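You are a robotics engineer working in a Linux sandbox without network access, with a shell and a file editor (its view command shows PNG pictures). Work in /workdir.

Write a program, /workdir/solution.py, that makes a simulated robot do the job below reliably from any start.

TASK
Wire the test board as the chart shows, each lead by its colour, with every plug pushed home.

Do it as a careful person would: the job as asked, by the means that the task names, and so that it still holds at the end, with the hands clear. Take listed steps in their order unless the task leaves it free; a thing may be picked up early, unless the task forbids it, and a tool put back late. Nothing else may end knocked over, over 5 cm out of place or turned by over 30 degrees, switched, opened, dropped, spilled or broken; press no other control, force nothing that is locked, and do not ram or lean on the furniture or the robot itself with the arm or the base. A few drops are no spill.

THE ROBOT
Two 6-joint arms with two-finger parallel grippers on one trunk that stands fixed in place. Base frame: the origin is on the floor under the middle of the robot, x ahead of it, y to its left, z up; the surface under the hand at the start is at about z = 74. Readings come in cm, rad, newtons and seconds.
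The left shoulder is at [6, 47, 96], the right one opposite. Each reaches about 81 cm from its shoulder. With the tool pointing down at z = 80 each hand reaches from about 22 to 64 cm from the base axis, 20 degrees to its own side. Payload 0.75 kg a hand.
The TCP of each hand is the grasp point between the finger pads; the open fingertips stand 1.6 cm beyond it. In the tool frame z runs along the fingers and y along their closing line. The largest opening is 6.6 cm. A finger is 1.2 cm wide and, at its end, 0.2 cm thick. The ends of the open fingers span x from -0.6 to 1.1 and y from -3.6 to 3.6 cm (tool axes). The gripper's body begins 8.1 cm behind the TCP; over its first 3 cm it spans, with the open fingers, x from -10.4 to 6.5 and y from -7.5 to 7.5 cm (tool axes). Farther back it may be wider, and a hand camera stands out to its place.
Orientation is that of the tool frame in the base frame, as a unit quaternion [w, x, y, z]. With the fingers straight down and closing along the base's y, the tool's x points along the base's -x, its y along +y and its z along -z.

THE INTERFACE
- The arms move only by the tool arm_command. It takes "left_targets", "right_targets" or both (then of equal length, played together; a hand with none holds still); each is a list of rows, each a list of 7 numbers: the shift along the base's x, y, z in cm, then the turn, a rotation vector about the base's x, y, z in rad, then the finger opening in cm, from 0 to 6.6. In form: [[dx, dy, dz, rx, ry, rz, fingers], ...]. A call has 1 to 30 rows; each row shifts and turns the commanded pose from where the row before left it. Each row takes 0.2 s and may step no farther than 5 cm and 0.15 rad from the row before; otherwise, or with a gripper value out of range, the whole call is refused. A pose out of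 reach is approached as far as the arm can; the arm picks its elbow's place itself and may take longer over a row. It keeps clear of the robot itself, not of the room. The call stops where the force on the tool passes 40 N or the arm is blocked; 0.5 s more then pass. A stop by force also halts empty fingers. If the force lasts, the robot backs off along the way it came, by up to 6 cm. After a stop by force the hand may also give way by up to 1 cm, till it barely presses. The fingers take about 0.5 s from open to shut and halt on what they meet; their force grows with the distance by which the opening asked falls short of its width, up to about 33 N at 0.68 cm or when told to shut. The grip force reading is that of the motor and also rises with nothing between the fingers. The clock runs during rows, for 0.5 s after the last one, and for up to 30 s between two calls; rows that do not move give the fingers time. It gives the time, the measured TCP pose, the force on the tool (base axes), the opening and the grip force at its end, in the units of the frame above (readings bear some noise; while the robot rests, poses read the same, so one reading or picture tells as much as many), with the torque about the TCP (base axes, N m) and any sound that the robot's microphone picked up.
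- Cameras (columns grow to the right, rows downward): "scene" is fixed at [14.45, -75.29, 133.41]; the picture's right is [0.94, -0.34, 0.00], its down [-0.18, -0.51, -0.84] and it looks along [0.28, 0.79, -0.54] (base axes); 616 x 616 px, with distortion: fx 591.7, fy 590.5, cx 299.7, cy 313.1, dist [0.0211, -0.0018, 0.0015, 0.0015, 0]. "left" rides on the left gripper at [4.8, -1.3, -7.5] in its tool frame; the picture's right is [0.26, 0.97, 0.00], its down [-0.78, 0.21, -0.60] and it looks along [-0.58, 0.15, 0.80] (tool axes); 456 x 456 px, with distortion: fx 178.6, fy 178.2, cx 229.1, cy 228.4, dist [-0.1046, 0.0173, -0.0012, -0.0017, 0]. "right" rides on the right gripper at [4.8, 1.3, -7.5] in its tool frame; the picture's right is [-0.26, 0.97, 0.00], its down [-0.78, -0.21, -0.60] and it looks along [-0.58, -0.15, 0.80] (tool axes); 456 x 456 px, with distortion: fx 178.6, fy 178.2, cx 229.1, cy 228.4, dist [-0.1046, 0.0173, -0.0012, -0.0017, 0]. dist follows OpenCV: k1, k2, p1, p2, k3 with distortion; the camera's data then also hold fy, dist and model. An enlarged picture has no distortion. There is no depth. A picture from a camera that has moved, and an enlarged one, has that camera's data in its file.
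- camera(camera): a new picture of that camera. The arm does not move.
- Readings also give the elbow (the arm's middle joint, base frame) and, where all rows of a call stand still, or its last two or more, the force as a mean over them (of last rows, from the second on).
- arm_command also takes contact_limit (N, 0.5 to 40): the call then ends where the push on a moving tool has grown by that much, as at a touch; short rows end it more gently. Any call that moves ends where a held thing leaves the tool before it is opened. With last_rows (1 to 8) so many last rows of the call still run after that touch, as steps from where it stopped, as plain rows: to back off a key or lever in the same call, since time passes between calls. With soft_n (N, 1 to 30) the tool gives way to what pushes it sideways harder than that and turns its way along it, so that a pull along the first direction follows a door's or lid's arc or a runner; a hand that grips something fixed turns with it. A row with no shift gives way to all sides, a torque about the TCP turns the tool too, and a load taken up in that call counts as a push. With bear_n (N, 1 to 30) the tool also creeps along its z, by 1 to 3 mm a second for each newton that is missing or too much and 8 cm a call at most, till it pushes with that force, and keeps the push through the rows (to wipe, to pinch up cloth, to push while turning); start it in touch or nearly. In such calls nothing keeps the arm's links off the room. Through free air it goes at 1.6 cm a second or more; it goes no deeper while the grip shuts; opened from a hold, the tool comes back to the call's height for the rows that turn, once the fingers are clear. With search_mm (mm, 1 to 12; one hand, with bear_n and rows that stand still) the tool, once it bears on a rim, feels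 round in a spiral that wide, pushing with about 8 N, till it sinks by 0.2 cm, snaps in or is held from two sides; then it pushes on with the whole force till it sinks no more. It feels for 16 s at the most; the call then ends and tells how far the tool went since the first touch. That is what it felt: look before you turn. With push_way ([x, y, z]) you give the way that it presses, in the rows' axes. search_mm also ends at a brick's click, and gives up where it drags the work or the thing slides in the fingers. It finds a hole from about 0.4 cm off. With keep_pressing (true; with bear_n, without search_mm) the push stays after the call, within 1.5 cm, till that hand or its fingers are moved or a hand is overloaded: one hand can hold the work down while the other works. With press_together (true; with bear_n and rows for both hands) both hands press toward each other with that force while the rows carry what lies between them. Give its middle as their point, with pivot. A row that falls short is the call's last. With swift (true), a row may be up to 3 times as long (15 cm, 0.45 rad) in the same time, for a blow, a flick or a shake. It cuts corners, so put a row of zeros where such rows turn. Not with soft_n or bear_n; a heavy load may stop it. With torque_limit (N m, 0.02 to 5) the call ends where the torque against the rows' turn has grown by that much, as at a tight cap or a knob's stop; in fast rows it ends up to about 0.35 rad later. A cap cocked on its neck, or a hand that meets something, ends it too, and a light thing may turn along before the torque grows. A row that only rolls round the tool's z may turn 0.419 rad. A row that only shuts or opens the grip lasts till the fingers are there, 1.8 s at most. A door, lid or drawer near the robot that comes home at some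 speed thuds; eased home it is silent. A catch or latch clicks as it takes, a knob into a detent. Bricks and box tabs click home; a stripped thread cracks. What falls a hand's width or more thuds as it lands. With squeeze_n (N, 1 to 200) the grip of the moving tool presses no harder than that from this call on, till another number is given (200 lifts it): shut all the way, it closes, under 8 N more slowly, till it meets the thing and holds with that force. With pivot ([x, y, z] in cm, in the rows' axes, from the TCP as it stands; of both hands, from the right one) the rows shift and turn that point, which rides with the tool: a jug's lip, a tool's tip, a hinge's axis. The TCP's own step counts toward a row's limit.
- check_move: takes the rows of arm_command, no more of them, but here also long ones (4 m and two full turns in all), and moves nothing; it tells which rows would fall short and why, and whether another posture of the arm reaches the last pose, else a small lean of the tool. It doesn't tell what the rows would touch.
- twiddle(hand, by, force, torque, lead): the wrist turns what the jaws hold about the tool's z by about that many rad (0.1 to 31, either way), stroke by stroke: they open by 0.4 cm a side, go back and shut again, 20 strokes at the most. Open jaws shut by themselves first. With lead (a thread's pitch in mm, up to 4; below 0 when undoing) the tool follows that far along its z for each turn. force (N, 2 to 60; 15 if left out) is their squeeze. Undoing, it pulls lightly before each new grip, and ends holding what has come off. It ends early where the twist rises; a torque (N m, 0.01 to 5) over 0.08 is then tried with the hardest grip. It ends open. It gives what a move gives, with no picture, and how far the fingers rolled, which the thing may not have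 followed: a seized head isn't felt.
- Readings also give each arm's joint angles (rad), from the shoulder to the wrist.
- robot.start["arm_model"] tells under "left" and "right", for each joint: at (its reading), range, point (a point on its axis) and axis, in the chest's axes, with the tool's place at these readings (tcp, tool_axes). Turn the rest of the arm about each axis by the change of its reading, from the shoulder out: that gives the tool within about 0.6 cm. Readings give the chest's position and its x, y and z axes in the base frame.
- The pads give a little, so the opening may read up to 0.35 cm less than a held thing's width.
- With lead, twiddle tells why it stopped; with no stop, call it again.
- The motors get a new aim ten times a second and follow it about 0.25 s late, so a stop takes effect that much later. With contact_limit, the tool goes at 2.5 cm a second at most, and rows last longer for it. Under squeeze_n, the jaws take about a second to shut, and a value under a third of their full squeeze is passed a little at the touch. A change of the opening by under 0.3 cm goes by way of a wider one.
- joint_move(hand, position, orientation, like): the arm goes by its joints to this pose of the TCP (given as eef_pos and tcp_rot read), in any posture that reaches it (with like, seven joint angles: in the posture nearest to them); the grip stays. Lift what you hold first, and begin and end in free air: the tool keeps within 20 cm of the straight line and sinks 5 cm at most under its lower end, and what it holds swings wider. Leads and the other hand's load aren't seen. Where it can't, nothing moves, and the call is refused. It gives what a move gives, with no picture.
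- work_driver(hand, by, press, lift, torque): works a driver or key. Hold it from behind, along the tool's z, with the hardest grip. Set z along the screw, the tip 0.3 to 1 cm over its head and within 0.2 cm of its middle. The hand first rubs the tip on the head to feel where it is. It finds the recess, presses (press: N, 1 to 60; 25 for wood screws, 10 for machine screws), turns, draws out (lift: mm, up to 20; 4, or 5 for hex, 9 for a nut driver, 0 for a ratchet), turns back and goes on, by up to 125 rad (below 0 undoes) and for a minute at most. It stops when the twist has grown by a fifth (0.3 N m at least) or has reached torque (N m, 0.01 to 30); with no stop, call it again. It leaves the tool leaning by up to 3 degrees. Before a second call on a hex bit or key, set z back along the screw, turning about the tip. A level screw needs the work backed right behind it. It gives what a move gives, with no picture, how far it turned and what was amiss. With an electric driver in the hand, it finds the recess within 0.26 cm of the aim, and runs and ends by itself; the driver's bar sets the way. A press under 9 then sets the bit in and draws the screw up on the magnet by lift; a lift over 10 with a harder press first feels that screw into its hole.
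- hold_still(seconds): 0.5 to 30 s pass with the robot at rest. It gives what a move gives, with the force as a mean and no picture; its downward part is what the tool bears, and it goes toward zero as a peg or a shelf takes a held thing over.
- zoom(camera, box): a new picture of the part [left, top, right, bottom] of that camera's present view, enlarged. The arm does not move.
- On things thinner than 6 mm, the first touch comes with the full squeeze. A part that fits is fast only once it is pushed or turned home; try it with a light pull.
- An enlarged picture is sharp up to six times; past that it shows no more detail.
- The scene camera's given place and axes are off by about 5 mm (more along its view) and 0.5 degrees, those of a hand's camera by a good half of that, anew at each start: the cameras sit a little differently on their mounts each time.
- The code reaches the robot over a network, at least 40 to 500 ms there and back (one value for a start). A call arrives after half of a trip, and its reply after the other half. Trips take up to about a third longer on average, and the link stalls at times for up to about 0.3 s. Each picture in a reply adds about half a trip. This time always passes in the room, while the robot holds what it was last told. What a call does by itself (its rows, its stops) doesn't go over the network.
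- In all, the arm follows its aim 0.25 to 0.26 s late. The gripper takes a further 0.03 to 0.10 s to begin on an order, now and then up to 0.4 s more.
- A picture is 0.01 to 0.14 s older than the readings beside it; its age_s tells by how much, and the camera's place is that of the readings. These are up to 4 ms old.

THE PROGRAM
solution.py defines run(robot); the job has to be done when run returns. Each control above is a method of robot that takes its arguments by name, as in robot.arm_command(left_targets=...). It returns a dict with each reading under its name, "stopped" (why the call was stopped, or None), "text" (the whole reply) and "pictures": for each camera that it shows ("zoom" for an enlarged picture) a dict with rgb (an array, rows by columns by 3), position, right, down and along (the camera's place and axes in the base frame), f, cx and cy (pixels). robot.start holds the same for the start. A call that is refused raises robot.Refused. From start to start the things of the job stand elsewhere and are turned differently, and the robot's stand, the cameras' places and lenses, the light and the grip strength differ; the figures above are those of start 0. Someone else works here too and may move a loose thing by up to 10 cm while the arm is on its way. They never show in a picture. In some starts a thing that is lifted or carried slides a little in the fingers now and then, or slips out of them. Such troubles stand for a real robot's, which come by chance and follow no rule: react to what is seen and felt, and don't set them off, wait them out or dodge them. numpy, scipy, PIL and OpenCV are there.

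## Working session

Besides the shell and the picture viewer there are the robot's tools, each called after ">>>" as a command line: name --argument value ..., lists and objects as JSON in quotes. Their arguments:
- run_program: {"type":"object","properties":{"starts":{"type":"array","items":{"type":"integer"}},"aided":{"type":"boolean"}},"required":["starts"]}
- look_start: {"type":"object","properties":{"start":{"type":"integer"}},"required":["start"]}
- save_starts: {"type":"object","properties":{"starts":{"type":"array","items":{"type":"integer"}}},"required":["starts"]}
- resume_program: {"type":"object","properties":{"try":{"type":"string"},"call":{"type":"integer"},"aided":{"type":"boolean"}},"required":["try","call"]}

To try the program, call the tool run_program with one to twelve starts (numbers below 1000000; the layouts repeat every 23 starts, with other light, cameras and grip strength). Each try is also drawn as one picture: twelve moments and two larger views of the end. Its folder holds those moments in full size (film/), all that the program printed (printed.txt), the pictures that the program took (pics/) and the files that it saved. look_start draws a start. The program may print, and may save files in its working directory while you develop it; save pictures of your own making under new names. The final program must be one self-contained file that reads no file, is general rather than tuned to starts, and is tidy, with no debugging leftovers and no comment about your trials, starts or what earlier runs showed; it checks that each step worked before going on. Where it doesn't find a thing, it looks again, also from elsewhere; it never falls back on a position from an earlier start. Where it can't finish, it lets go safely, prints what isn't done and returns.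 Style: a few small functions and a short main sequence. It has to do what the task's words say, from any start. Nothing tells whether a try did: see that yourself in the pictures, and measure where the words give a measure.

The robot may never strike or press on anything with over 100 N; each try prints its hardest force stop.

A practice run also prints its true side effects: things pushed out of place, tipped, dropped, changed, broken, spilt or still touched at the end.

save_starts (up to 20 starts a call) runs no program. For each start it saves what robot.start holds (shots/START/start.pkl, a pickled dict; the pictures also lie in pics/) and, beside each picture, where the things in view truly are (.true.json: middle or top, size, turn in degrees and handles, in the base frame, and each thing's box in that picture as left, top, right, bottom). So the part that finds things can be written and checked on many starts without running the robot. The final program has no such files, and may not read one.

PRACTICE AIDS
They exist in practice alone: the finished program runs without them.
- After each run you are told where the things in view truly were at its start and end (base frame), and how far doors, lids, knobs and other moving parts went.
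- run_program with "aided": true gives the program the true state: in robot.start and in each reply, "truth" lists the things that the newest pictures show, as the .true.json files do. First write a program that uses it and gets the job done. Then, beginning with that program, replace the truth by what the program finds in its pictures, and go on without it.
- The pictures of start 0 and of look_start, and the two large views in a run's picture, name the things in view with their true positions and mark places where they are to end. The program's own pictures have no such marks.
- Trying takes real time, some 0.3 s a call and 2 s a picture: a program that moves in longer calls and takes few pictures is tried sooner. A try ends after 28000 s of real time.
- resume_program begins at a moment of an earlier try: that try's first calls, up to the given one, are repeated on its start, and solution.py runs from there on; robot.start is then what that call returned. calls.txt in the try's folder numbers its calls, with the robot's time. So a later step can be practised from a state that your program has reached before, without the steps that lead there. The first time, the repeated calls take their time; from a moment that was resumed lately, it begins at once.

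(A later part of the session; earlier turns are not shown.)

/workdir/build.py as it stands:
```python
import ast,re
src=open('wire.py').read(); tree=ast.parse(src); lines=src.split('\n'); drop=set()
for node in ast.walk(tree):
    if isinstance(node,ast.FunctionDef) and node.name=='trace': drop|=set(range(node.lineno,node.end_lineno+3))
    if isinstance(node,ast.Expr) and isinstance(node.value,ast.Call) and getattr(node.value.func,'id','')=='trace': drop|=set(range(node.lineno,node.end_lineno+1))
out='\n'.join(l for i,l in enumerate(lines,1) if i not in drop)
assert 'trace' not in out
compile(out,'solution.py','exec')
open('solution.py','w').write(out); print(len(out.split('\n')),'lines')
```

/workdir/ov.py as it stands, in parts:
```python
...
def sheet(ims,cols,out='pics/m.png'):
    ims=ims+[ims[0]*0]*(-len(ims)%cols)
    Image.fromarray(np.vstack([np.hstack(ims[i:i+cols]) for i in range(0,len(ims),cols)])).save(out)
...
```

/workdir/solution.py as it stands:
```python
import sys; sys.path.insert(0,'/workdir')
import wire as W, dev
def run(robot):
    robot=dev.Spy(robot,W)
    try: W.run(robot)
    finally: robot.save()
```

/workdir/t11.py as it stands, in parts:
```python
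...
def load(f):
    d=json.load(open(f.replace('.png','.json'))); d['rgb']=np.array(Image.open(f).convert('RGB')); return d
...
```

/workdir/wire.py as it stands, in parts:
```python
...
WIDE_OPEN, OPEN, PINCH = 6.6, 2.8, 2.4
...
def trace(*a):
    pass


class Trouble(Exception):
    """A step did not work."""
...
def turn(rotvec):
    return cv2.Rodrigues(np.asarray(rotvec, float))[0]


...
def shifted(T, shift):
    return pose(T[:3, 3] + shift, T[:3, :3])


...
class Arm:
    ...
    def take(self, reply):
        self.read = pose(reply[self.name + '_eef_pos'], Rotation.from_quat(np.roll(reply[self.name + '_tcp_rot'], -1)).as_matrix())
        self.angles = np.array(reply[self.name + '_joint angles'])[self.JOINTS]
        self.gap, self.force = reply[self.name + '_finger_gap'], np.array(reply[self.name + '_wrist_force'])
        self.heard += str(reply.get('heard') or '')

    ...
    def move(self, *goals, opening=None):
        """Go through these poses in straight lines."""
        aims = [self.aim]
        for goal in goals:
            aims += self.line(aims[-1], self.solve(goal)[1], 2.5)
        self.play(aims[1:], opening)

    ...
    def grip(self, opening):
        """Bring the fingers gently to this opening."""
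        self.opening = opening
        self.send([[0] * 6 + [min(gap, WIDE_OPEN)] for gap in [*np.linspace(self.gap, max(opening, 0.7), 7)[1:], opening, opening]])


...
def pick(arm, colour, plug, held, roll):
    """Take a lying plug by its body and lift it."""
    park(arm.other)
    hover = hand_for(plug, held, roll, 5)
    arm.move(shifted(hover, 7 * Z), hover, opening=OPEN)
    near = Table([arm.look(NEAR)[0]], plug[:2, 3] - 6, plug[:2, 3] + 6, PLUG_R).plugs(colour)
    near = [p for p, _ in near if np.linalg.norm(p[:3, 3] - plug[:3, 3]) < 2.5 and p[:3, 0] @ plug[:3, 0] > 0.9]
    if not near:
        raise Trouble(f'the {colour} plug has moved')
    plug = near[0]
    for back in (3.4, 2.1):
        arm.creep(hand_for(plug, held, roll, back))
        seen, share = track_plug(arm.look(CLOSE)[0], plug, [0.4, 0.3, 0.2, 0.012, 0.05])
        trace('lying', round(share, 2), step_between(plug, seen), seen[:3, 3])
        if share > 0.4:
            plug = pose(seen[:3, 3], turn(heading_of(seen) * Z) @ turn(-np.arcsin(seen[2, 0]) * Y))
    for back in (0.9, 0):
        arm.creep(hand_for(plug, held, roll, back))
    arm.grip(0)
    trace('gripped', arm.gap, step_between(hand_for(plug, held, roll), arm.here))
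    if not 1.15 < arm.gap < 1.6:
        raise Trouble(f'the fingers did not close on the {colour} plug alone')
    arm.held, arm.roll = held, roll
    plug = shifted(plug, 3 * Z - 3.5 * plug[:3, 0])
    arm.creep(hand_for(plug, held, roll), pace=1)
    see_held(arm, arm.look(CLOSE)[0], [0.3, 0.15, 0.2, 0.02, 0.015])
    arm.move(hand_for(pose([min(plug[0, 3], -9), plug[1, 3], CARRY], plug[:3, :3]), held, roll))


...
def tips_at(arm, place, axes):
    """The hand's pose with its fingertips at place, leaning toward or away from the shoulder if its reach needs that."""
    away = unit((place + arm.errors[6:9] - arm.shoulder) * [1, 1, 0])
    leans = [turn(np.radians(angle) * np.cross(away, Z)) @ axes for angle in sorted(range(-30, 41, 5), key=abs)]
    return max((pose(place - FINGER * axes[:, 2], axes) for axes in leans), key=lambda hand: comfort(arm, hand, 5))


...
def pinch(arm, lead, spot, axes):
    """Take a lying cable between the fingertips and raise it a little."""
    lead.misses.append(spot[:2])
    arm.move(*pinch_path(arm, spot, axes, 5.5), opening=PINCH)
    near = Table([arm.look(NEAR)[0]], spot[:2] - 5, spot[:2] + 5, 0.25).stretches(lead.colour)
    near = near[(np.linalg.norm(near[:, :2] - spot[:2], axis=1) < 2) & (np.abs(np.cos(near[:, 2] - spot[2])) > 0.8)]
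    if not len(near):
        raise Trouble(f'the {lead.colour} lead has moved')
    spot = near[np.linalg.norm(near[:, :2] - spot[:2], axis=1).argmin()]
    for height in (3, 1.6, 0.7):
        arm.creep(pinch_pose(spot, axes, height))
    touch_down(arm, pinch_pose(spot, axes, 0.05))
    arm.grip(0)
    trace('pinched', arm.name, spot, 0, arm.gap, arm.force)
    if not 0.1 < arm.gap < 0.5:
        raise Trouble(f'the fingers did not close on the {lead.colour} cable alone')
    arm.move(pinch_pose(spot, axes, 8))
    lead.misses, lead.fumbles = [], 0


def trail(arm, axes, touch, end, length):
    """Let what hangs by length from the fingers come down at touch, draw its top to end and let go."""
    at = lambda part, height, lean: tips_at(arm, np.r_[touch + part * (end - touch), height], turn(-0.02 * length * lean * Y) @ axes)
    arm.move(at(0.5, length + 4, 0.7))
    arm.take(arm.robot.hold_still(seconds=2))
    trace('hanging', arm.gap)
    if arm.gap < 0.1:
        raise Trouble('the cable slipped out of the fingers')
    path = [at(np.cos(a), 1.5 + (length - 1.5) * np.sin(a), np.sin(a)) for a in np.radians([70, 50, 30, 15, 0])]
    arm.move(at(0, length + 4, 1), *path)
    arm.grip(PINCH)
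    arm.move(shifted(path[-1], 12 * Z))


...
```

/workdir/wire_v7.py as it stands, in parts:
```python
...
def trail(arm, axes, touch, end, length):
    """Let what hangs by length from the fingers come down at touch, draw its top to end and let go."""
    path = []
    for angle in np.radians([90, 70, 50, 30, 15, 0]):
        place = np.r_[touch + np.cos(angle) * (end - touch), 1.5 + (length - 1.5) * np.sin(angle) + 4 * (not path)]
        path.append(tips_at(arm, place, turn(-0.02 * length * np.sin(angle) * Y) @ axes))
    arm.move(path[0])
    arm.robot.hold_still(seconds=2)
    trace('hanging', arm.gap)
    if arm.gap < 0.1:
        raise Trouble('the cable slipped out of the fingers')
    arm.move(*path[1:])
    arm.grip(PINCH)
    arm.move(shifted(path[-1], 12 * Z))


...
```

```bash
cd /workdir && python - <<'E'
s=open('wire.py').read()
def rep(a,b):
    global s
    assert s.count(a)==1,(s.count(a),a)
    s=s.replace(a,b)
a=s.index("    at = lambda part, height, lean:"); b=s.index("    arm.grip(PINCH)\n    arm.move(shifted(path[-1], 12 * Z))")
s=s[:a]+'''    path = []
    for angle in np.radians([90, 70, 50, 30, 15, 0]):
        place = np.r_[touch + np.cos(angle) * (end - touch), 1.5 + (length - 1.5) * np.sin(angle) + 4 * (not path)]
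        path.append(tips_at(arm, place, turn(-0.02 * length * np.sin(angle) * Y) @ axes))
    arm.move(path[0])
    arm.take(arm.robot.hold_still(seconds=2))  # for the swinging to die down
    trace('hanging', arm.gap)
    if arm.gap < 0.1:
        raise Trouble('the cable slipped out of the fingers')
    arm.move(*path[1:])
'''+s[b:]
rep("f'the {colour} plug has moved'","f'the {colour} plug is not seen where it lay'")
rep("f'the {lead.colour} lead has moved'","f'the {lead.colour} cable is not seen where it lay'")
open('wire.py','w').write(s)
E
cp wire.py wire_v9.py; python build.py; python -m pyflakes solution.py 2>&1 | head; awk 'length>140' solution.py | wc -l; python - <<'E'
import ast,re
s=open('/workdir/solution.py').read(); t=ast.parse(s)
for n in ast.walk(t):
    if isinstance(n,(ast.FunctionDef,ast.ClassDef)) and len(re.findall(r'\b'+n.name+r'\b',s))<2: print('unused',n.name)
for n in t.body:
    if isinstance(n,ast.Assign):
        for x in ast.walk(n.targets[0]):
            if isinstance(x,ast.Name) and len(re.findall(r'\b'+x.id+r'\b',s))<2: print('unused',x.id)
print(sorted([(n.end_lineno-n.lineno+1,n.name) for n in ast.walk(t) if isinstance(n,ast.FunctionDef)])[-6:])
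E
cp solution.py solution_v9.py
```

```text
1085 lines
python3.13: No module named pyflakes
4
unused run
unused ray
[(20, 'board_edges'), (20, 'search_plug'), (24, 'advance'), (24, 'fit_plug'), (25, 'pick'), (26, 'insert')]
```

>>> run_program --starts '[115,116,119,120,123,124,127,129,130,132,133,137]' --aided false

```text
start 115: the program ran to its end; ended at 1006 s after 568 calls; force stops 0; side effects: none; picture: runs/032_start115/film.png
truly, at the start (base frame, cm): green lead middle [31.2, -15.7, 74.3]; green plug middle [42.9, -9.6, 74.7], turned -82.0 degrees; green plug middle [44.2, -18.1, 74.7], turned -82.0 degrees; purple lead middle [34.6, 27.3, 74.3]; purple plug middle [47.5, 24.7, 74.7], turned -120.0 degrees; purple plug middle [43.2, 17.3, 74.7], turned -120.0 degrees; white lead middle [28.6, -29.4, 74.3]; white plug middle [41.6, -26.7, 74.7], turned -97.0 degrees; white plug middle [40.5, -35.2, 74.7], turned -97.0 degrees; orange lead middle [27.2, -3.4, 74.3]; orange plug middle [38.0, 4.1, 74.7], turned -74.0 degrees; orange plug middle [40.4, -4.1, 74.7], turned -74.0 degrees
truly, at the end (base frame, cm): green lead middle [39.7, 10.0, 76.2]; green plug middle [51.9, 15.5, 78.5], turned -90.0 degrees; green plug middle [51.9, 4.5, 78.5], turned -89.0 degrees; purple lead middle [41.4, 13.5, 76.9]; purple plug middle [51.9, 27.0, 78.5], turned -90.0 degrees; purple plug middle [51.8, -0.3, 78.6], turned -94.0 degrees; white lead middle [41.3, -19.4, 77.2]; white plug middle [51.9, -5.6, 78.5], turned -87.0 degrees; white plug middle [51.9, -33.0, 78.5], turned -90.0 degrees; orange lead middle [39.8, -15.9, 76.6]; orange plug middle [51.9, -21.5, 78.5], turned 91.0 degrees; orange plug middle [51.9, -10.5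, 78.5], turned 91.0 degrees
All plugs are home.

start 116: the program ran to its end; ended at 1004 s after 578 calls; force stops 0; side effects: none; picture: runs/032_start116/film.png
truly, at the start (base frame, cm): green lead middle [33.6, -11.5, 74.4]; green plug middle [46.4, -12.3, 74.7], turned -106.0 degrees; green plug middle [45.1, -16.2, 74.7], turned -98.0 degrees; purple lead middle [26.4, 21.9, 74.3]; purple plug middle [39.1, 25.5, 74.7], turned -93.0 degrees; purple plug middle [38.6, 16.9, 74.7], turned -93.0 degrees; white lead middle [36.6, -27.1, 74.3]; white plug middle [49.7, -27.9, 74.7], turned -113.0 degrees; white plug middle [46.4, -35.9, 74.7], turned -113.0 degrees; orange lead middle [28.4, -3.6, 74.4]; orange plug middle [39.6, 4.5, 74.7], turned -69.0 degrees; orange plug middle [40.3, -2.6, 74.7], turned -62.0 degrees; wiring chart middle [71.0, -1.9, 90.3], turned -88.0 degrees
truly, at the end (base frame, cm): green lead middle [39.6, 10.1, 76.3]; green plug middle [51.8, 15.5, 78.6], turned -90.0 degrees; green plug middle [51.9, 4.6, 78.5], turned -92.0 degrees; purple lead middle [41.4, 13.4, 77.4]; purple plug middle [51.8, -0.3, 78.5], turned 86.0 degrees; purple plug middle [51.9, 27.0, 78.5], turned 89.0 degrees; white lead middle [41.4, -19.3, 76.9]; white plug middle [51.8, -5.5, 78.5], turned -89.0 degrees; white plug middle [51.9, -33.0, 78.5], turned -90.0 degrees; orange lead middle [39.8, -15.7, 76.2]; orange plug middle [51.9, -10.5, 78.5], turned -90.0 degrees; orange plug middle [51.8, -21.5, 78.5], turned -90.0 degrees
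the green cable is not seen where it lay
the fingers did not close on the green plug alone
the fingers did not close on the green plug alone
the purple cable is not seen where it lay
All plugs are home.

start 119: the program ran to its end; ended at 1436 s after 787 calls; force stops 0; side effects: none; picture: runs/032_start119/film.png
truly, at the start (base frame, cm): green lead middle [35.0, 3.8, 74.4]; green plug middle [48.8, 5.3, 74.7], turned -104.0 degrees; green plug middle [45.4, -3.4, 74.7], turned -100.0 degrees; purple lead middle [32.1, 25.6, 74.3]; purple plug middle [45.1, 23.5, 74.7], turned -118.0 degrees; purple plug middle [41.0, 15.9, 74.7], turned -118.0 degrees; white lead middle [31.8, -26.3, 74.3]; white plug middle [43.5, -20.2, 74.7], turned -81.0 degrees; white plug middle [44.8, -28.7, 74.7], turned -81.0 degrees; orange lead middle [29.5, 5.3, 74.3]; orange plug middle [42.1, 9.6, 74.7], turned -91.0 degrees; orange plug middle [41.7, 2.2, 74.7], turned -84.0 degrees
truly, at the end (base frame, cm): green lead middle [39.8, 10.1, 76.2]; green plug middle [51.9, 15.5, 78.5], turned -90.0 degrees; green plug middle [51.9, 4.5, 78.5], turned -90.0 degrees; purple lead middle [41.4, 13.4, 76.9]; purple plug middle [51.9, 27.0, 78.5], turned -90.0 degrees; purple plug middle [51.8, -0.4, 78.6], turned -94.0 degrees; white lead middle [40.5, -32.2, 76.6]; white plug middle [46.6, -38.2, 74.8], turned 145.0 degrees; white plug middle [51.9, -33.0, 78.4], turned -88.0 degrees; orange lead middle [39.7, -16.2, 76.4]; orange plug middle [51.8, -10.5, 78.5], turned -91.0 degrees; orange plug middle [51.9, -21.5, 78.5], turned -90.0 degrees
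the white lead lies out of reach
the white lead lies out of reach
the fingers did not close on the white cable alone
the white lead lies out of reach
the white lead lies out of reach
the white lead lies out of reach
the white lead lies out of reach
the white lead lies out of reach
the white lead lies out of reach
the white lead lies out of reach
the white lead lies out of reach
the white lead lies out of reach
the white lead lies out of reach
the white lead lies out of reach
the white lead lies out of reach
the white lead lies out of reach
the white lead lies out of reach
the white lead lies out of reach
the white lead lies out of reach
the white lead lies out of reach
the white lead lies out of reach
the white lead lies out of reach
the cable behind the white plug is not in sight
the white lead lies out of reach
the white lead lies out of reach
the white lead lies out of reach
the white lead lies out of reach
the white lead lies out of reach
the white lead lies out of reach
the white lead lies out of reach
the white lead lies out of reach
the white lead lies out of reach
the white lead lies out of reach
the white lead lies out of reach
the white lead lies out of reach
the white lead lies out of reach
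Not done: white into 3.

start 120: the program ran to its end; ended at 826 s after 493 calls; force stops 0; side effects: none; picture: runs/032_start120/film.png
truly, at the start (base frame, cm): green lead middle [31.6, -2.0, 74.3]; green plug middle [44.7, -3.8, 74.7], turned -117.0 degrees; green plug middle [40.8, -11.5, 74.7], turned -117.0 degrees; purple lead middle [30.7, 26.1, 74.3]; purple plug middle [43.9, 25.5, 74.7], turned -112.0 degrees; purple plug middle [40.7, 17.5, 74.7], turned -112.0 degrees; white lead middle [34.5, -36.0, 74.3]; white plug middle [42.4, -25.4, 74.7], turned -56.0 degrees; white plug middle [47.2, -32.5, 74.7], turned -56.0 degrees; orange lead middle [35.3, 13.4, 74.3]; orange plug middle [48.5, 12.8, 74.7], turned -111.0 degrees; orange plug middle [45.3, 4.8, 74.7], turned -111.0 degrees; wiring chart middle [75.2, -4.2, 90.3], turned -92.0 degrees
truly, at the end (base frame, cm): green lead middle [39.8, 10.1, 76.1]; green plug middle [51.9, 15.5, 78.5], turned -90.0 degrees; green plug middle [51.9, 4.5, 78.5], turned -90.0 degrees; purple lead middle [41.4, 13.3, 76.9]; purple plug middle [51.9, 27.0, 78.5], turned -90.0 degrees; purple plug middle [51.8, -0.4, 78.6], turned -94.0 degrees; white lead middle [41.5, -19.3, 76.9]; white plug middle [51.9, -5.5, 78.5], turned -89.0 degrees; white plug middle [51.9, -33.0, 78.5], turned -90.0 degrees; orange lead middle [39.7, -16.1, 76.3]; orange plug middle [51.9, -10.5, 78.5], turned -90.0 degrees; orange plug middle [51.8, -21.5, 78.6], turned -91.0 degrees
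All plugs are home.

start 123: the program ran to its end; ended at 1081 s after 598 calls; force stops 0; side effects: none; picture: runs/032_start123/film.png
truly, at the start (base frame, cm): green lead middle [32.2, -14.8, 74.3]; green plug middle [43.4, -7.8, 74.7], turned -77.0 degrees; green plug middle [45.3, -16.2, 74.7], turned -77.0 degrees; purple lead middle [32.6, 21.3, 74.3]; purple plug middle [45.7, 22.8, 74.7], turned -102.0 degrees; purple plug middle [43.8, 14.4, 74.7], turned -103.0 degrees; white lead middle [33.7, -33.2, 74.3]; white plug middle [46.2, -28.7, 74.7], turned -89.0 degrees; white plug middle [46.3, -37.3, 74.7], turned -89.0 degrees; orange lead middle [30.6, 5.1, 74.3]; orange plug middle [42.7, 10.5, 74.7], turned -85.0 degrees; orange plug middle [43.5, 2.0, 74.7], turned -85.0 degrees; wiring chart middle [71.8, 0.2, 90.3], turned -94.0 degrees
truly, at the end (base frame, cm): green lead middle [39.7, 10.2, 76.2]; green plug middle [51.9, 15.5, 78.5], turned -90.0 degrees; green plug middle [51.9, 4.6, 78.5], turned -92.0 degrees; purple lead middle [41.4, 13.6, 76.9]; purple plug middle [51.9, 27.0, 78.5], turned -90.0 degrees; purple plug middle [51.8, -0.4, 78.5], turned -94.0 degrees; white lead middle [41.5, -19.3, 77.0]; white plug middle [51.9, -5.5, 78.5], turned -90.0 degrees; white plug middle [51.9, -33.0, 78.5], turned -90.0 degrees; orange lead middle [39.7, -16.2, 76.3]; orange plug middle [51.8, -10.5, 78.5], turned -90.0 degrees; orange plug middle [51.9, -21.5, 78.6], turned -90.0 degrees
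the fingers did not close on the orange cable alone
All plugs are home.

start 124: the program ran to its end; ended at 1223 s after 638 calls; force stops 0; side effects: none; picture: runs/032_start124/film.png
truly, at the start (base frame, cm): green lead middle [27.3, -11.8, 74.3]; green plug middle [39.4, -6.5, 74.7], turned -85.0 degrees; green plug middle [40.1, -15.1, 74.7], turned -85.0 degrees; purple lead middle [30.6, 22.6, 74.3]; purple plug middle [42.1, 29.1, 74.7], turned -80.0 degrees; purple plug middle [43.7, 20.6, 74.7], turned -80.0 degrees; white lead middle [31.7, -30.2, 74.3]; white plug middle [42.6, -22.7, 74.7], turned -74.0 degrees; white plug middle [44.9, -31.0, 74.7], turned -74.0 degrees; orange lead middle [33.6, 2.0, 74.3]; orange plug middle [41.9, 12.2, 74.7], turned -58.0 degrees; orange plug middle [46.5, 4.9, 74.7], turned -58.0 degrees; wiring chart middle [73.6, 5.1, 90.3], turned -91.0 degrees
truly, at the end (base frame, cm): green lead middle [40.0, 11.7, 76.3]; green plug middle [51.9, 15.5, 78.5], turned -90.0 degrees; green plug middle [51.9, 4.5, 78.5], turned -92.0 degrees; purple lead middle [41.3, 13.5, 77.1]; purple plug middle [51.9, 27.0, 78.5], turned -90.0 degrees; purple plug middle [51.8, -0.3, 78.5], turned -94.0 degrees; white lead middle [41.5, -19.2, 76.9]; white plug middle [51.9, -5.5, 78.4], turned -90.0 degrees; white plug middle [51.9, -33.0, 78.5], turned -90.0 degrees; orange lead middle [39.7, -16.1, 76.2]; orange plug middle [51.9, -10.5, 78.5], turned -90.0 degrees; orange plug middle [51.9, -21.5, 78.6], turned -90.0 degrees
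the green cable is not seen where it lay
the fingers did not close on the green cable alone
the fingers did not close on the green cable alone
All plugs are home.

start 127: the program ran to its end; ended at 1034 s after 575 calls; force stops 0; side effects: none; picture: runs/032_start127/film.png
truly, at the start (base frame, cm): green lead middle [31.5, -17.2, 74.3]; green plug middle [41.3, -8.4, 74.7], turned -67.0 degrees; green plug middle [44.7, -16.3, 74.7], turned -67.0 degrees; purple lead middle [33.7, 12.8, 74.4]; purple plug middle [47.0, 13.9, 74.7], turned -105.0 degrees; purple plug middle [44.6, 5.6, 74.7], turned -101.0 degrees; white lead middle [32.0, -31.7, 74.3]; white plug middle [40.8, -21.8, 74.7], turned -60.0 degrees; white plug middle [45.0, -29.3, 74.7], turned -60.0 degrees; orange lead middle [34.9, 6.5, 74.3]; orange plug middle [47.7, 9.6, 74.7], turned -96.0 degrees; orange plug middle [46.9, 1.0, 74.7], turned -96.0 degrees
truly, at the end (base frame, cm): green lead middle [39.7, 10.0, 76.3]; green plug middle [51.8, 15.5, 78.6], turned -91.0 degrees; green plug middle [51.9, 4.5, 78.5], turned -90.0 degrees; purple lead middle [41.3, 13.5, 77.0]; purple plug middle [51.9, 27.0, 78.5], turned -90.0 degrees; purple plug middle [51.8, -0.3, 78.5], turned -94.0 degrees; white lead middle [41.5, -19.2, 77.1]; white plug middle [51.9, -5.5, 78.5], turned -90.0 degrees; white plug middle [51.9, -33.0, 78.4], turned -90.0 degrees; orange lead middle [39.8, -15.6, 76.5]; orange plug middle [51.8, -21.5, 78.5], turned 90.0 degrees; orange plug middle [51.9, -10.5, 78.5], turned 90.0 degrees
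the green cable is not seen where it lay
All plugs are home.

start 129: the program ran to its end; ended at 873 s after 528 calls; force stops 0; side effects: none; picture: runs/032_start129/film.png
truly, at the start (base frame, cm): green lead middle [29.0, -1.4, 74.4]; green plug middle [40.5, 5.1, 74.7], turned -80.0 degrees; green plug middle [42.0, -3.4, 74.7], turned -80.0 degrees; purple lead middle [33.7, 32.2, 74.3]; purple plug middle [46.8, 30.8, 74.7], turned -115.0 degrees; purple plug middle [43.2, 23.0, 74.7], turned -115.0 degrees; white lead middle [35.8, -16.5, 74.3]; white plug middle [49.0, -16.9, 74.7], turned -111.0 degrees; white plug middle [46.0, -24.9, 74.7], turned -111.0 degrees; orange lead middle [36.0, 4.8, 74.3]; orange plug middle [47.1, 12.0, 74.7], turned -76.0 degrees; orange plug middle [49.2, 3.6, 74.7], turned -76.0 degrees; wiring chart middle [72.4, -13.2, 90.3], turned -95.0 degrees
truly, at the end (base frame, cm): green lead middle [39.7, 9.8, 76.2]; green plug middle [51.9, 15.6, 78.5], turned -92.0 degrees; green plug middle [51.8, 4.5, 78.5], turned -90.0 degrees; purple lead middle [41.3, 13.4, 76.9]; purple plug middle [51.8, 27.0, 78.5], turned -90.0 degrees; purple plug middle [51.8, -0.4, 78.5], turned -93.0 degrees; white lead middle [41.5, -19.3, 77.0]; white plug middle [51.9, -5.5, 78.5], turned -90.0 degrees; white plug middle [51.9, -33.0, 78.5], turned -90.0 degrees; orange lead middle [39.7, -16.2, 76.3]; orange plug middle [51.9, -10.5, 78.5], turned -89.0 degrees; orange plug middle [51.8, -21.5, 78.6], turned -90.0 degrees
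All plugs are home.

start 130: the program ran to its end; ended at 726 s after 466 calls; force stops 0; side effects: none; picture: runs/032_start130/film.png
truly, at the start (base frame, cm): green lead middle [29.9, -8.6, 74.3]; green plug middle [42.9, -5.8, 74.7], turned -97.0 degrees; green plug middle [41.8, -14.3, 74.7], turned -97.0 degrees; purple lead middle [33.3, 16.4, 74.3]; purple plug middle [41.1, 27.1, 74.7], turned -55.0 degrees; purple plug middle [46.0, 20.0, 74.7], turned -55.0 degrees; white lead middle [29.7, -33.2, 74.3]; white plug middle [36.9, -22.1, 74.7], turned -52.0 degrees; white plug middle [42.2, -28.9, 74.7], turned -52.0 degrees; orange lead middle [31.8, 3.6, 74.3]; orange plug middle [43.9, 8.8, 74.7], turned -86.0 degrees; orange plug middle [44.5, 0.2, 74.7], turned -86.0 degrees; wiring chart middle [71.6, 0.0, 90.3], turned -94.0 degrees
truly, at the end (base frame, cm): green lead middle [39.7, 10.1, 76.3]; green plug middle [51.9, 15.5, 78.5], turned -90.0 degrees; green plug middle [51.9, 4.5, 78.6], turned -91.0 degrees; purple lead middle [41.3, 13.5, 77.0]; purple plug middle [51.9, 27.0, 78.5], turned -90.0 degrees; purple plug middle [51.8, -0.3, 78.5], turned -94.0 degrees; white lead middle [41.4, -19.5, 77.0]; white plug middle [51.9, -5.6, 78.5], turned -87.0 degrees; white plug middle [51.9, -33.0, 78.5], turned -90.0 degrees; orange lead middle [39.7, -15.9, 76.3]; orange plug middle [51.9, -10.5, 78.5], turned -90.0 degrees; orange plug middle [51.8, -21.5, 78.5], turned -89.0 degrees
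All plugs are home.

start 132: the program ran to its end; ended at 828 s after 517 calls; force stops 0; side effects: none; picture: runs/032_start132/film.png
truly, at the start (base frame, cm): green lead middle [36.5, -9.8, 74.3]; green plug middle [48.9, -5.2, 74.7], turned -89.0 degrees; green plug middle [49.0, -13.8, 74.7], turned -89.0 degrees; purple lead middle [34.0, 16.6, 74.5]; purple plug middle [37.6, 28.4, 74.7], turned -46.0 degrees; purple plug middle [48.5, 21.4, 74.7], turned -62.0 degrees; white lead middle [32.7, -37.5, 74.3]; white plug middle [41.3, -27.5, 74.7], turned -60.0 degrees; white plug middle [45.6, -35.0, 74.7], turned -60.0 degrees; orange lead middle [34.8, 14.6, 74.4]; orange plug middle [48.2, 11.6, 74.7], turned -116.0 degrees; orange plug middle [42.9, 4.9, 74.7], turned -121.0 degrees
truly, at the end (base frame, cm): green lead middle [39.7, 10.2, 76.2]; green plug middle [51.9, 15.5, 78.5], turned -90.0 degrees; green plug middle [51.9, 4.5, 78.5], turned -91.0 degrees; purple lead middle [41.4, 13.4, 76.9]; purple plug middle [51.8, 27.0, 78.5], turned -90.0 degrees; purple plug middle [51.8, -0.4, 78.5], turned -94.0 degrees; white lead middle [41.4, -19.2, 76.9]; white plug middle [51.8, -5.5, 78.5], turned -90.0 degrees; white plug middle [51.9, -33.0, 78.5], turned -90.0 degrees; orange lead middle [39.7, -16.4, 76.3]; orange plug middle [51.9, -10.5, 78.5], turned -90.0 degrees; orange plug middle [51.8, -21.5, 78.6], turned -90.0 degrees
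the fingers did not close on the orange cable alone
All plugs are home.

start 133: the program ran to its end; ended at 1225 s after 619 calls; force stops 0; side effects: none; picture: runs/032_start133/film.png
truly, at the start (base frame, cm): green lead middle [34.4, -6.5, 74.4]; green plug middle [47.6, -4.9, 74.7], turned -100.0 degrees; green plug middle [45.7, -13.3, 74.7], turned -104.0 degrees; purple lead middle [35.2, 22.6, 74.3]; purple plug middle [45.7, 30.5, 74.7], turned -72.0 degrees; purple plug middle [48.4, 22.3, 74.7], turned -72.0 degrees; white lead middle [29.1, -32.3, 74.3]; white plug middle [40.4, -25.4, 74.7], turned -77.0 degrees; white plug middle [42.2, -33.8, 74.7], turned -78.0 degrees; orange lead middle [31.1, 1.7, 74.4]; orange plug middle [42.6, 8.4, 74.7], turned -78.0 degrees; orange plug middle [44.0, 0.1, 74.8], turned -77.0 degrees; wiring chart middle [74.2, 5.5, 90.3], turned -97.0 degrees
truly, at the end (base frame, cm): green lead middle [39.7, 10.2, 76.6]; green plug middle [51.9, 4.5, 78.5], turned 89.0 degrees; green plug middle [51.9, 15.5, 78.5], turned 90.0 degrees; purple lead middle [41.3, 13.4, 77.2]; purple plug middle [51.9, 27.0, 78.5], turned -90.0 degrees; purple plug middle [51.8, -0.3, 78.5], turned -94.0 degrees; white lead middle [41.5, -19.2, 76.7]; white plug middle [51.9, -5.5, 78.5], turned -90.0 degrees; white plug middle [51.8, -33.0, 78.5], turned -90.0 degrees; orange lead middle [39.8, -16.2, 76.1]; orange plug middle [51.8, -10.5, 78.5], turned -90.0 degrees; orange plug middle [51.9, -21.5, 78.5], turned -90.0 degrees
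the green cable is not seen where it lay
the green cable is not seen where it lay
the green cable is not seen where it lay
the orange cable is not seen where it lay
the orange cable is not seen where it lay
All plugs are home.

start 137: the program ran to its end; ended at 756 s after 464 calls; force stops 0; side effects: none; picture: runs/032_start137/film.png
truly, at the start (base frame, cm): green lead middle [35.1, -11.1, 74.3]; green plug middle [48.3, -10.3, 74.7], turned -106.0 degrees; green plug middle [46.0, -18.6, 74.7], turned -106.0 degrees; purple lead middle [29.1, 25.8, 74.3]; purple plug middle [41.7, 29.8, 74.7], turned -91.0 degrees; purple plug middle [41.5, 21.2, 74.7], turned -91.0 degrees; white lead middle [26.2, -32.6, 74.3]; white plug middle [35.2, -22.9, 74.7], turned -62.0 degrees; white plug middle [39.2, -30.4, 74.7], turned -62.0 degrees; orange lead middle [33.6, 9.5, 74.3]; orange plug middle [46.5, 6.7, 74.7], turned -121.0 degrees; orange plug middle [42.0, -0.6, 74.7], turned -121.0 degrees; wiring chart middle [73.7, 6.4, 90.3], turned -91.0 degrees
truly, at the end (base frame, cm): green lead middle [39.7, 10.1, 76.4]; green plug middle [51.8, 15.5, 78.6], turned -90.0 degrees; green plug middle [51.8, 4.5, 78.6], turned -90.0 degrees; purple lead middle [41.4, 13.4, 77.1]; purple plug middle [51.9, 27.0, 78.5], turned -90.0 degrees; purple plug middle [51.8, -0.4, 78.5], turned -94.0 degrees; white lead middle [41.4, -19.1, 77.1]; white plug middle [51.9, -33.0, 78.4], turned 90.0 degrees; white plug middle [51.9, -5.5, 78.4], turned 90.0 degrees; orange lead middle [39.7, -16.2, 76.3]; orange plug middle [51.9, -10.5, 78.5], turned -90.0 degrees; orange plug middle [51.9, -21.5, 78.5], turned -90.0 degrees
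All plugs are home.
```

```bash
cd /workdir; ls runs/032_start119 runs/032_start119/film; ls runs/032_start119/pics | wc -l; awk '{print $1,$2,$4}' runs/032_start119/calls.txt | awk '{k=$3; if(k==p){c++} else {if(p!="") printf "%s:%s%s ", s, substr(p,1,1), (c>1?c:""); s=$1; c=1; p=k}} END{print ""}' | cut -c1-20000 | tr ' ' '\n' | awk -F: '$1>400 && $1<640' | tr '\n' ' '
```

```text
runs/032_start119:
calls.txt
film
film.png
pics
printed.txt
solution.py

runs/032_start119/film:
00_0s.png
01_36s.png
02_94s.png
03_149s.png
04_237s.png
05_333s.png
06_515s.png
07_710s.png
08_875s.png
09_1027s.png
10_1278s.png
11_1436s.png
410
402:z 403:a 404:z 405:a 406:z 407:a4 411:z 412:a3 415:z 416:a 417:z 418:a 419:z 420:a13 433:z 434:a2 436:z 437:a 438:z 439:a 440:z 441:a 442:z 443:a4 447:z 448:a3 451:z 452:a 453:z 454:a 455:z 456:a11 467:z 468:a 469:z 470:a 471:z 472:a11 483:z 484:a 485:z 486:a 487:z 488:a14 502:z 503:a2 505:z 506:a 507:z 508:a2 510:z 511:a 512:z 513:a2 515:z 516:a 517:c 518:a2 520:z 521:a11 532:z 533:a2 535:z 536:a 537:z 538:a2 540:z 541:a 542:z 543:a2 545:z 546:a 547:z 548:a2 550:z 551:a 552:z 553:a2 555:z 556:a 557:z 558:a2 560:z 561:a 562:z 563:a2 565:z 566:a 567:z 568:a2 570:z 571:a 572:z 573:a2 575:z 576:a2 578:z 579:a2 581:z 582:a3 585:z 586:a2 588:z 589:a2 591:z 592:a2 594:z 595:a3 598:z 599:a 600:z 601:a18 619:z 620:a2 622:z 623:a2 625:z 626:a 627:z 628:a2 630:z 631:a 632:z 633:a2 635:z 636:a 637:z 638:a2 
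```

View /workdir/runs/032_start119/film.png

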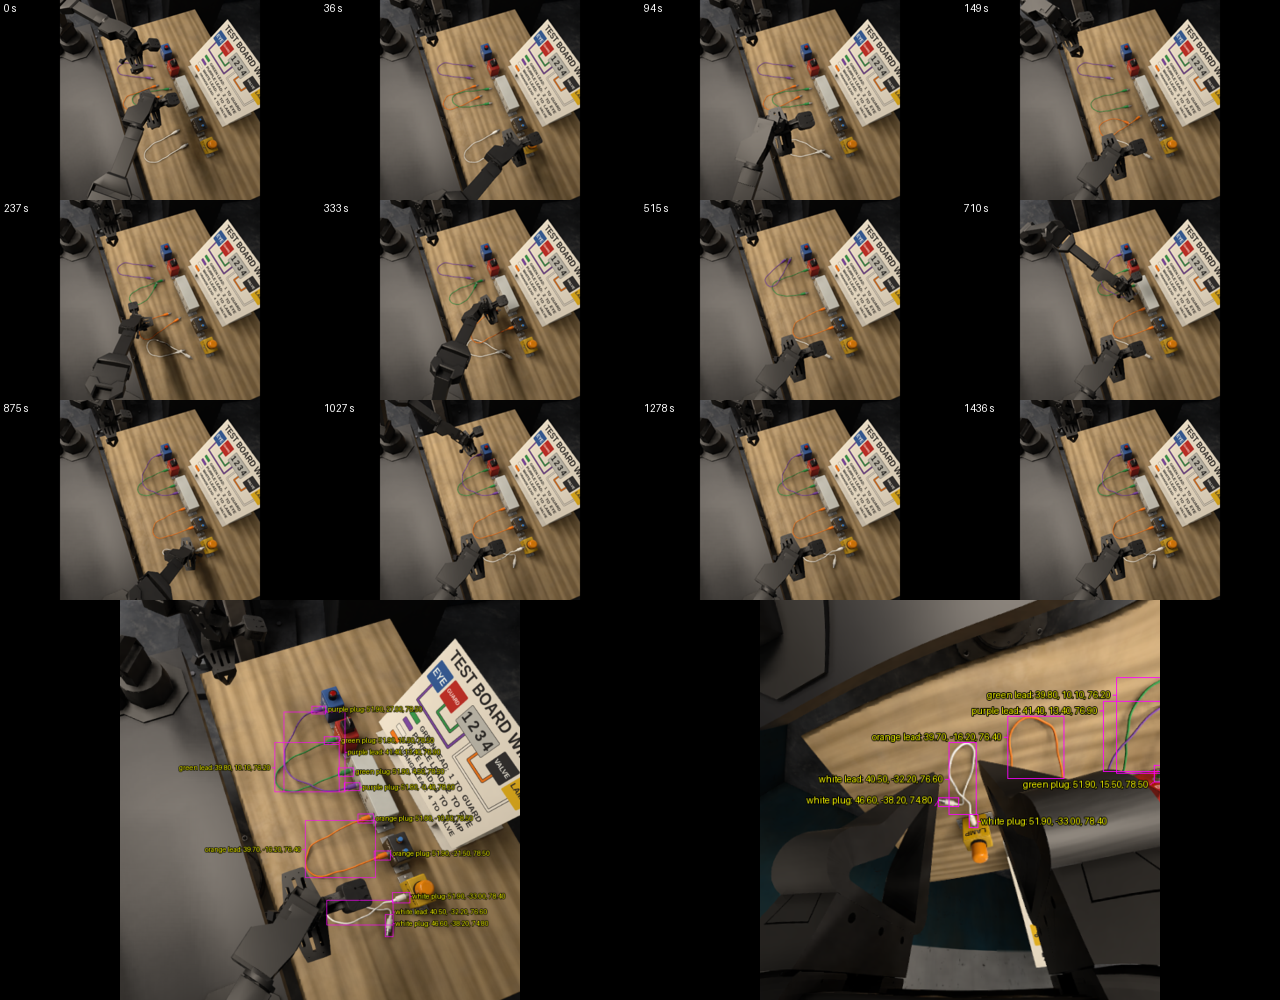

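```bash
cd /workdir && python - <<'E'
import glob,re,json,numpy as np,cv2
from PIL import Image
from ov import sheet
d='runs/032_start119'
Z=[int(l.split()[0]) for l in open(d+'/calls.txt') if l.split()[-1]=='zoom']
F=sorted(glob.glob(d+'/pics/*zoom.png'),key=lambda f:int(f.split('/')[-1].split('_')[0]))
M=dict(zip(Z,F[-len(Z):])); ims=[]
for n in (436,438,440,467,505,507,515,520):
    if n not in M: n=min(k for k in M if k>=n)
    im=np.ascontiguousarray(cv2.resize(np.array(Image.open(M[n]).convert('RGB'))[::-1,::-1],(380,380))); cv2.putText(im,str(n),(5,20),0,.7,(0,255,255),2); ims.append(im)
sheet(ims,4)
print([ (n,round(json.load(open(M[n].replace('.png','.json')))['position'][1])) for n in Z if 425<n<545])
E
```

```text
[(433, 14), (436, -21), (438, -28), (440, -28), (442, -28), (447, -28), (451, -32), (453, -32), (455, -32), (467, -32), (469, -31), (471, -31), (483, -31), (485, -31), (487, -31), (502, -21), (505, 14), (507, 10), (510, -17), (512, -24), (515, 18), (520, -36), (532, -21), (535, 14), (537, 10), (540, -17), (542, -24)]
```

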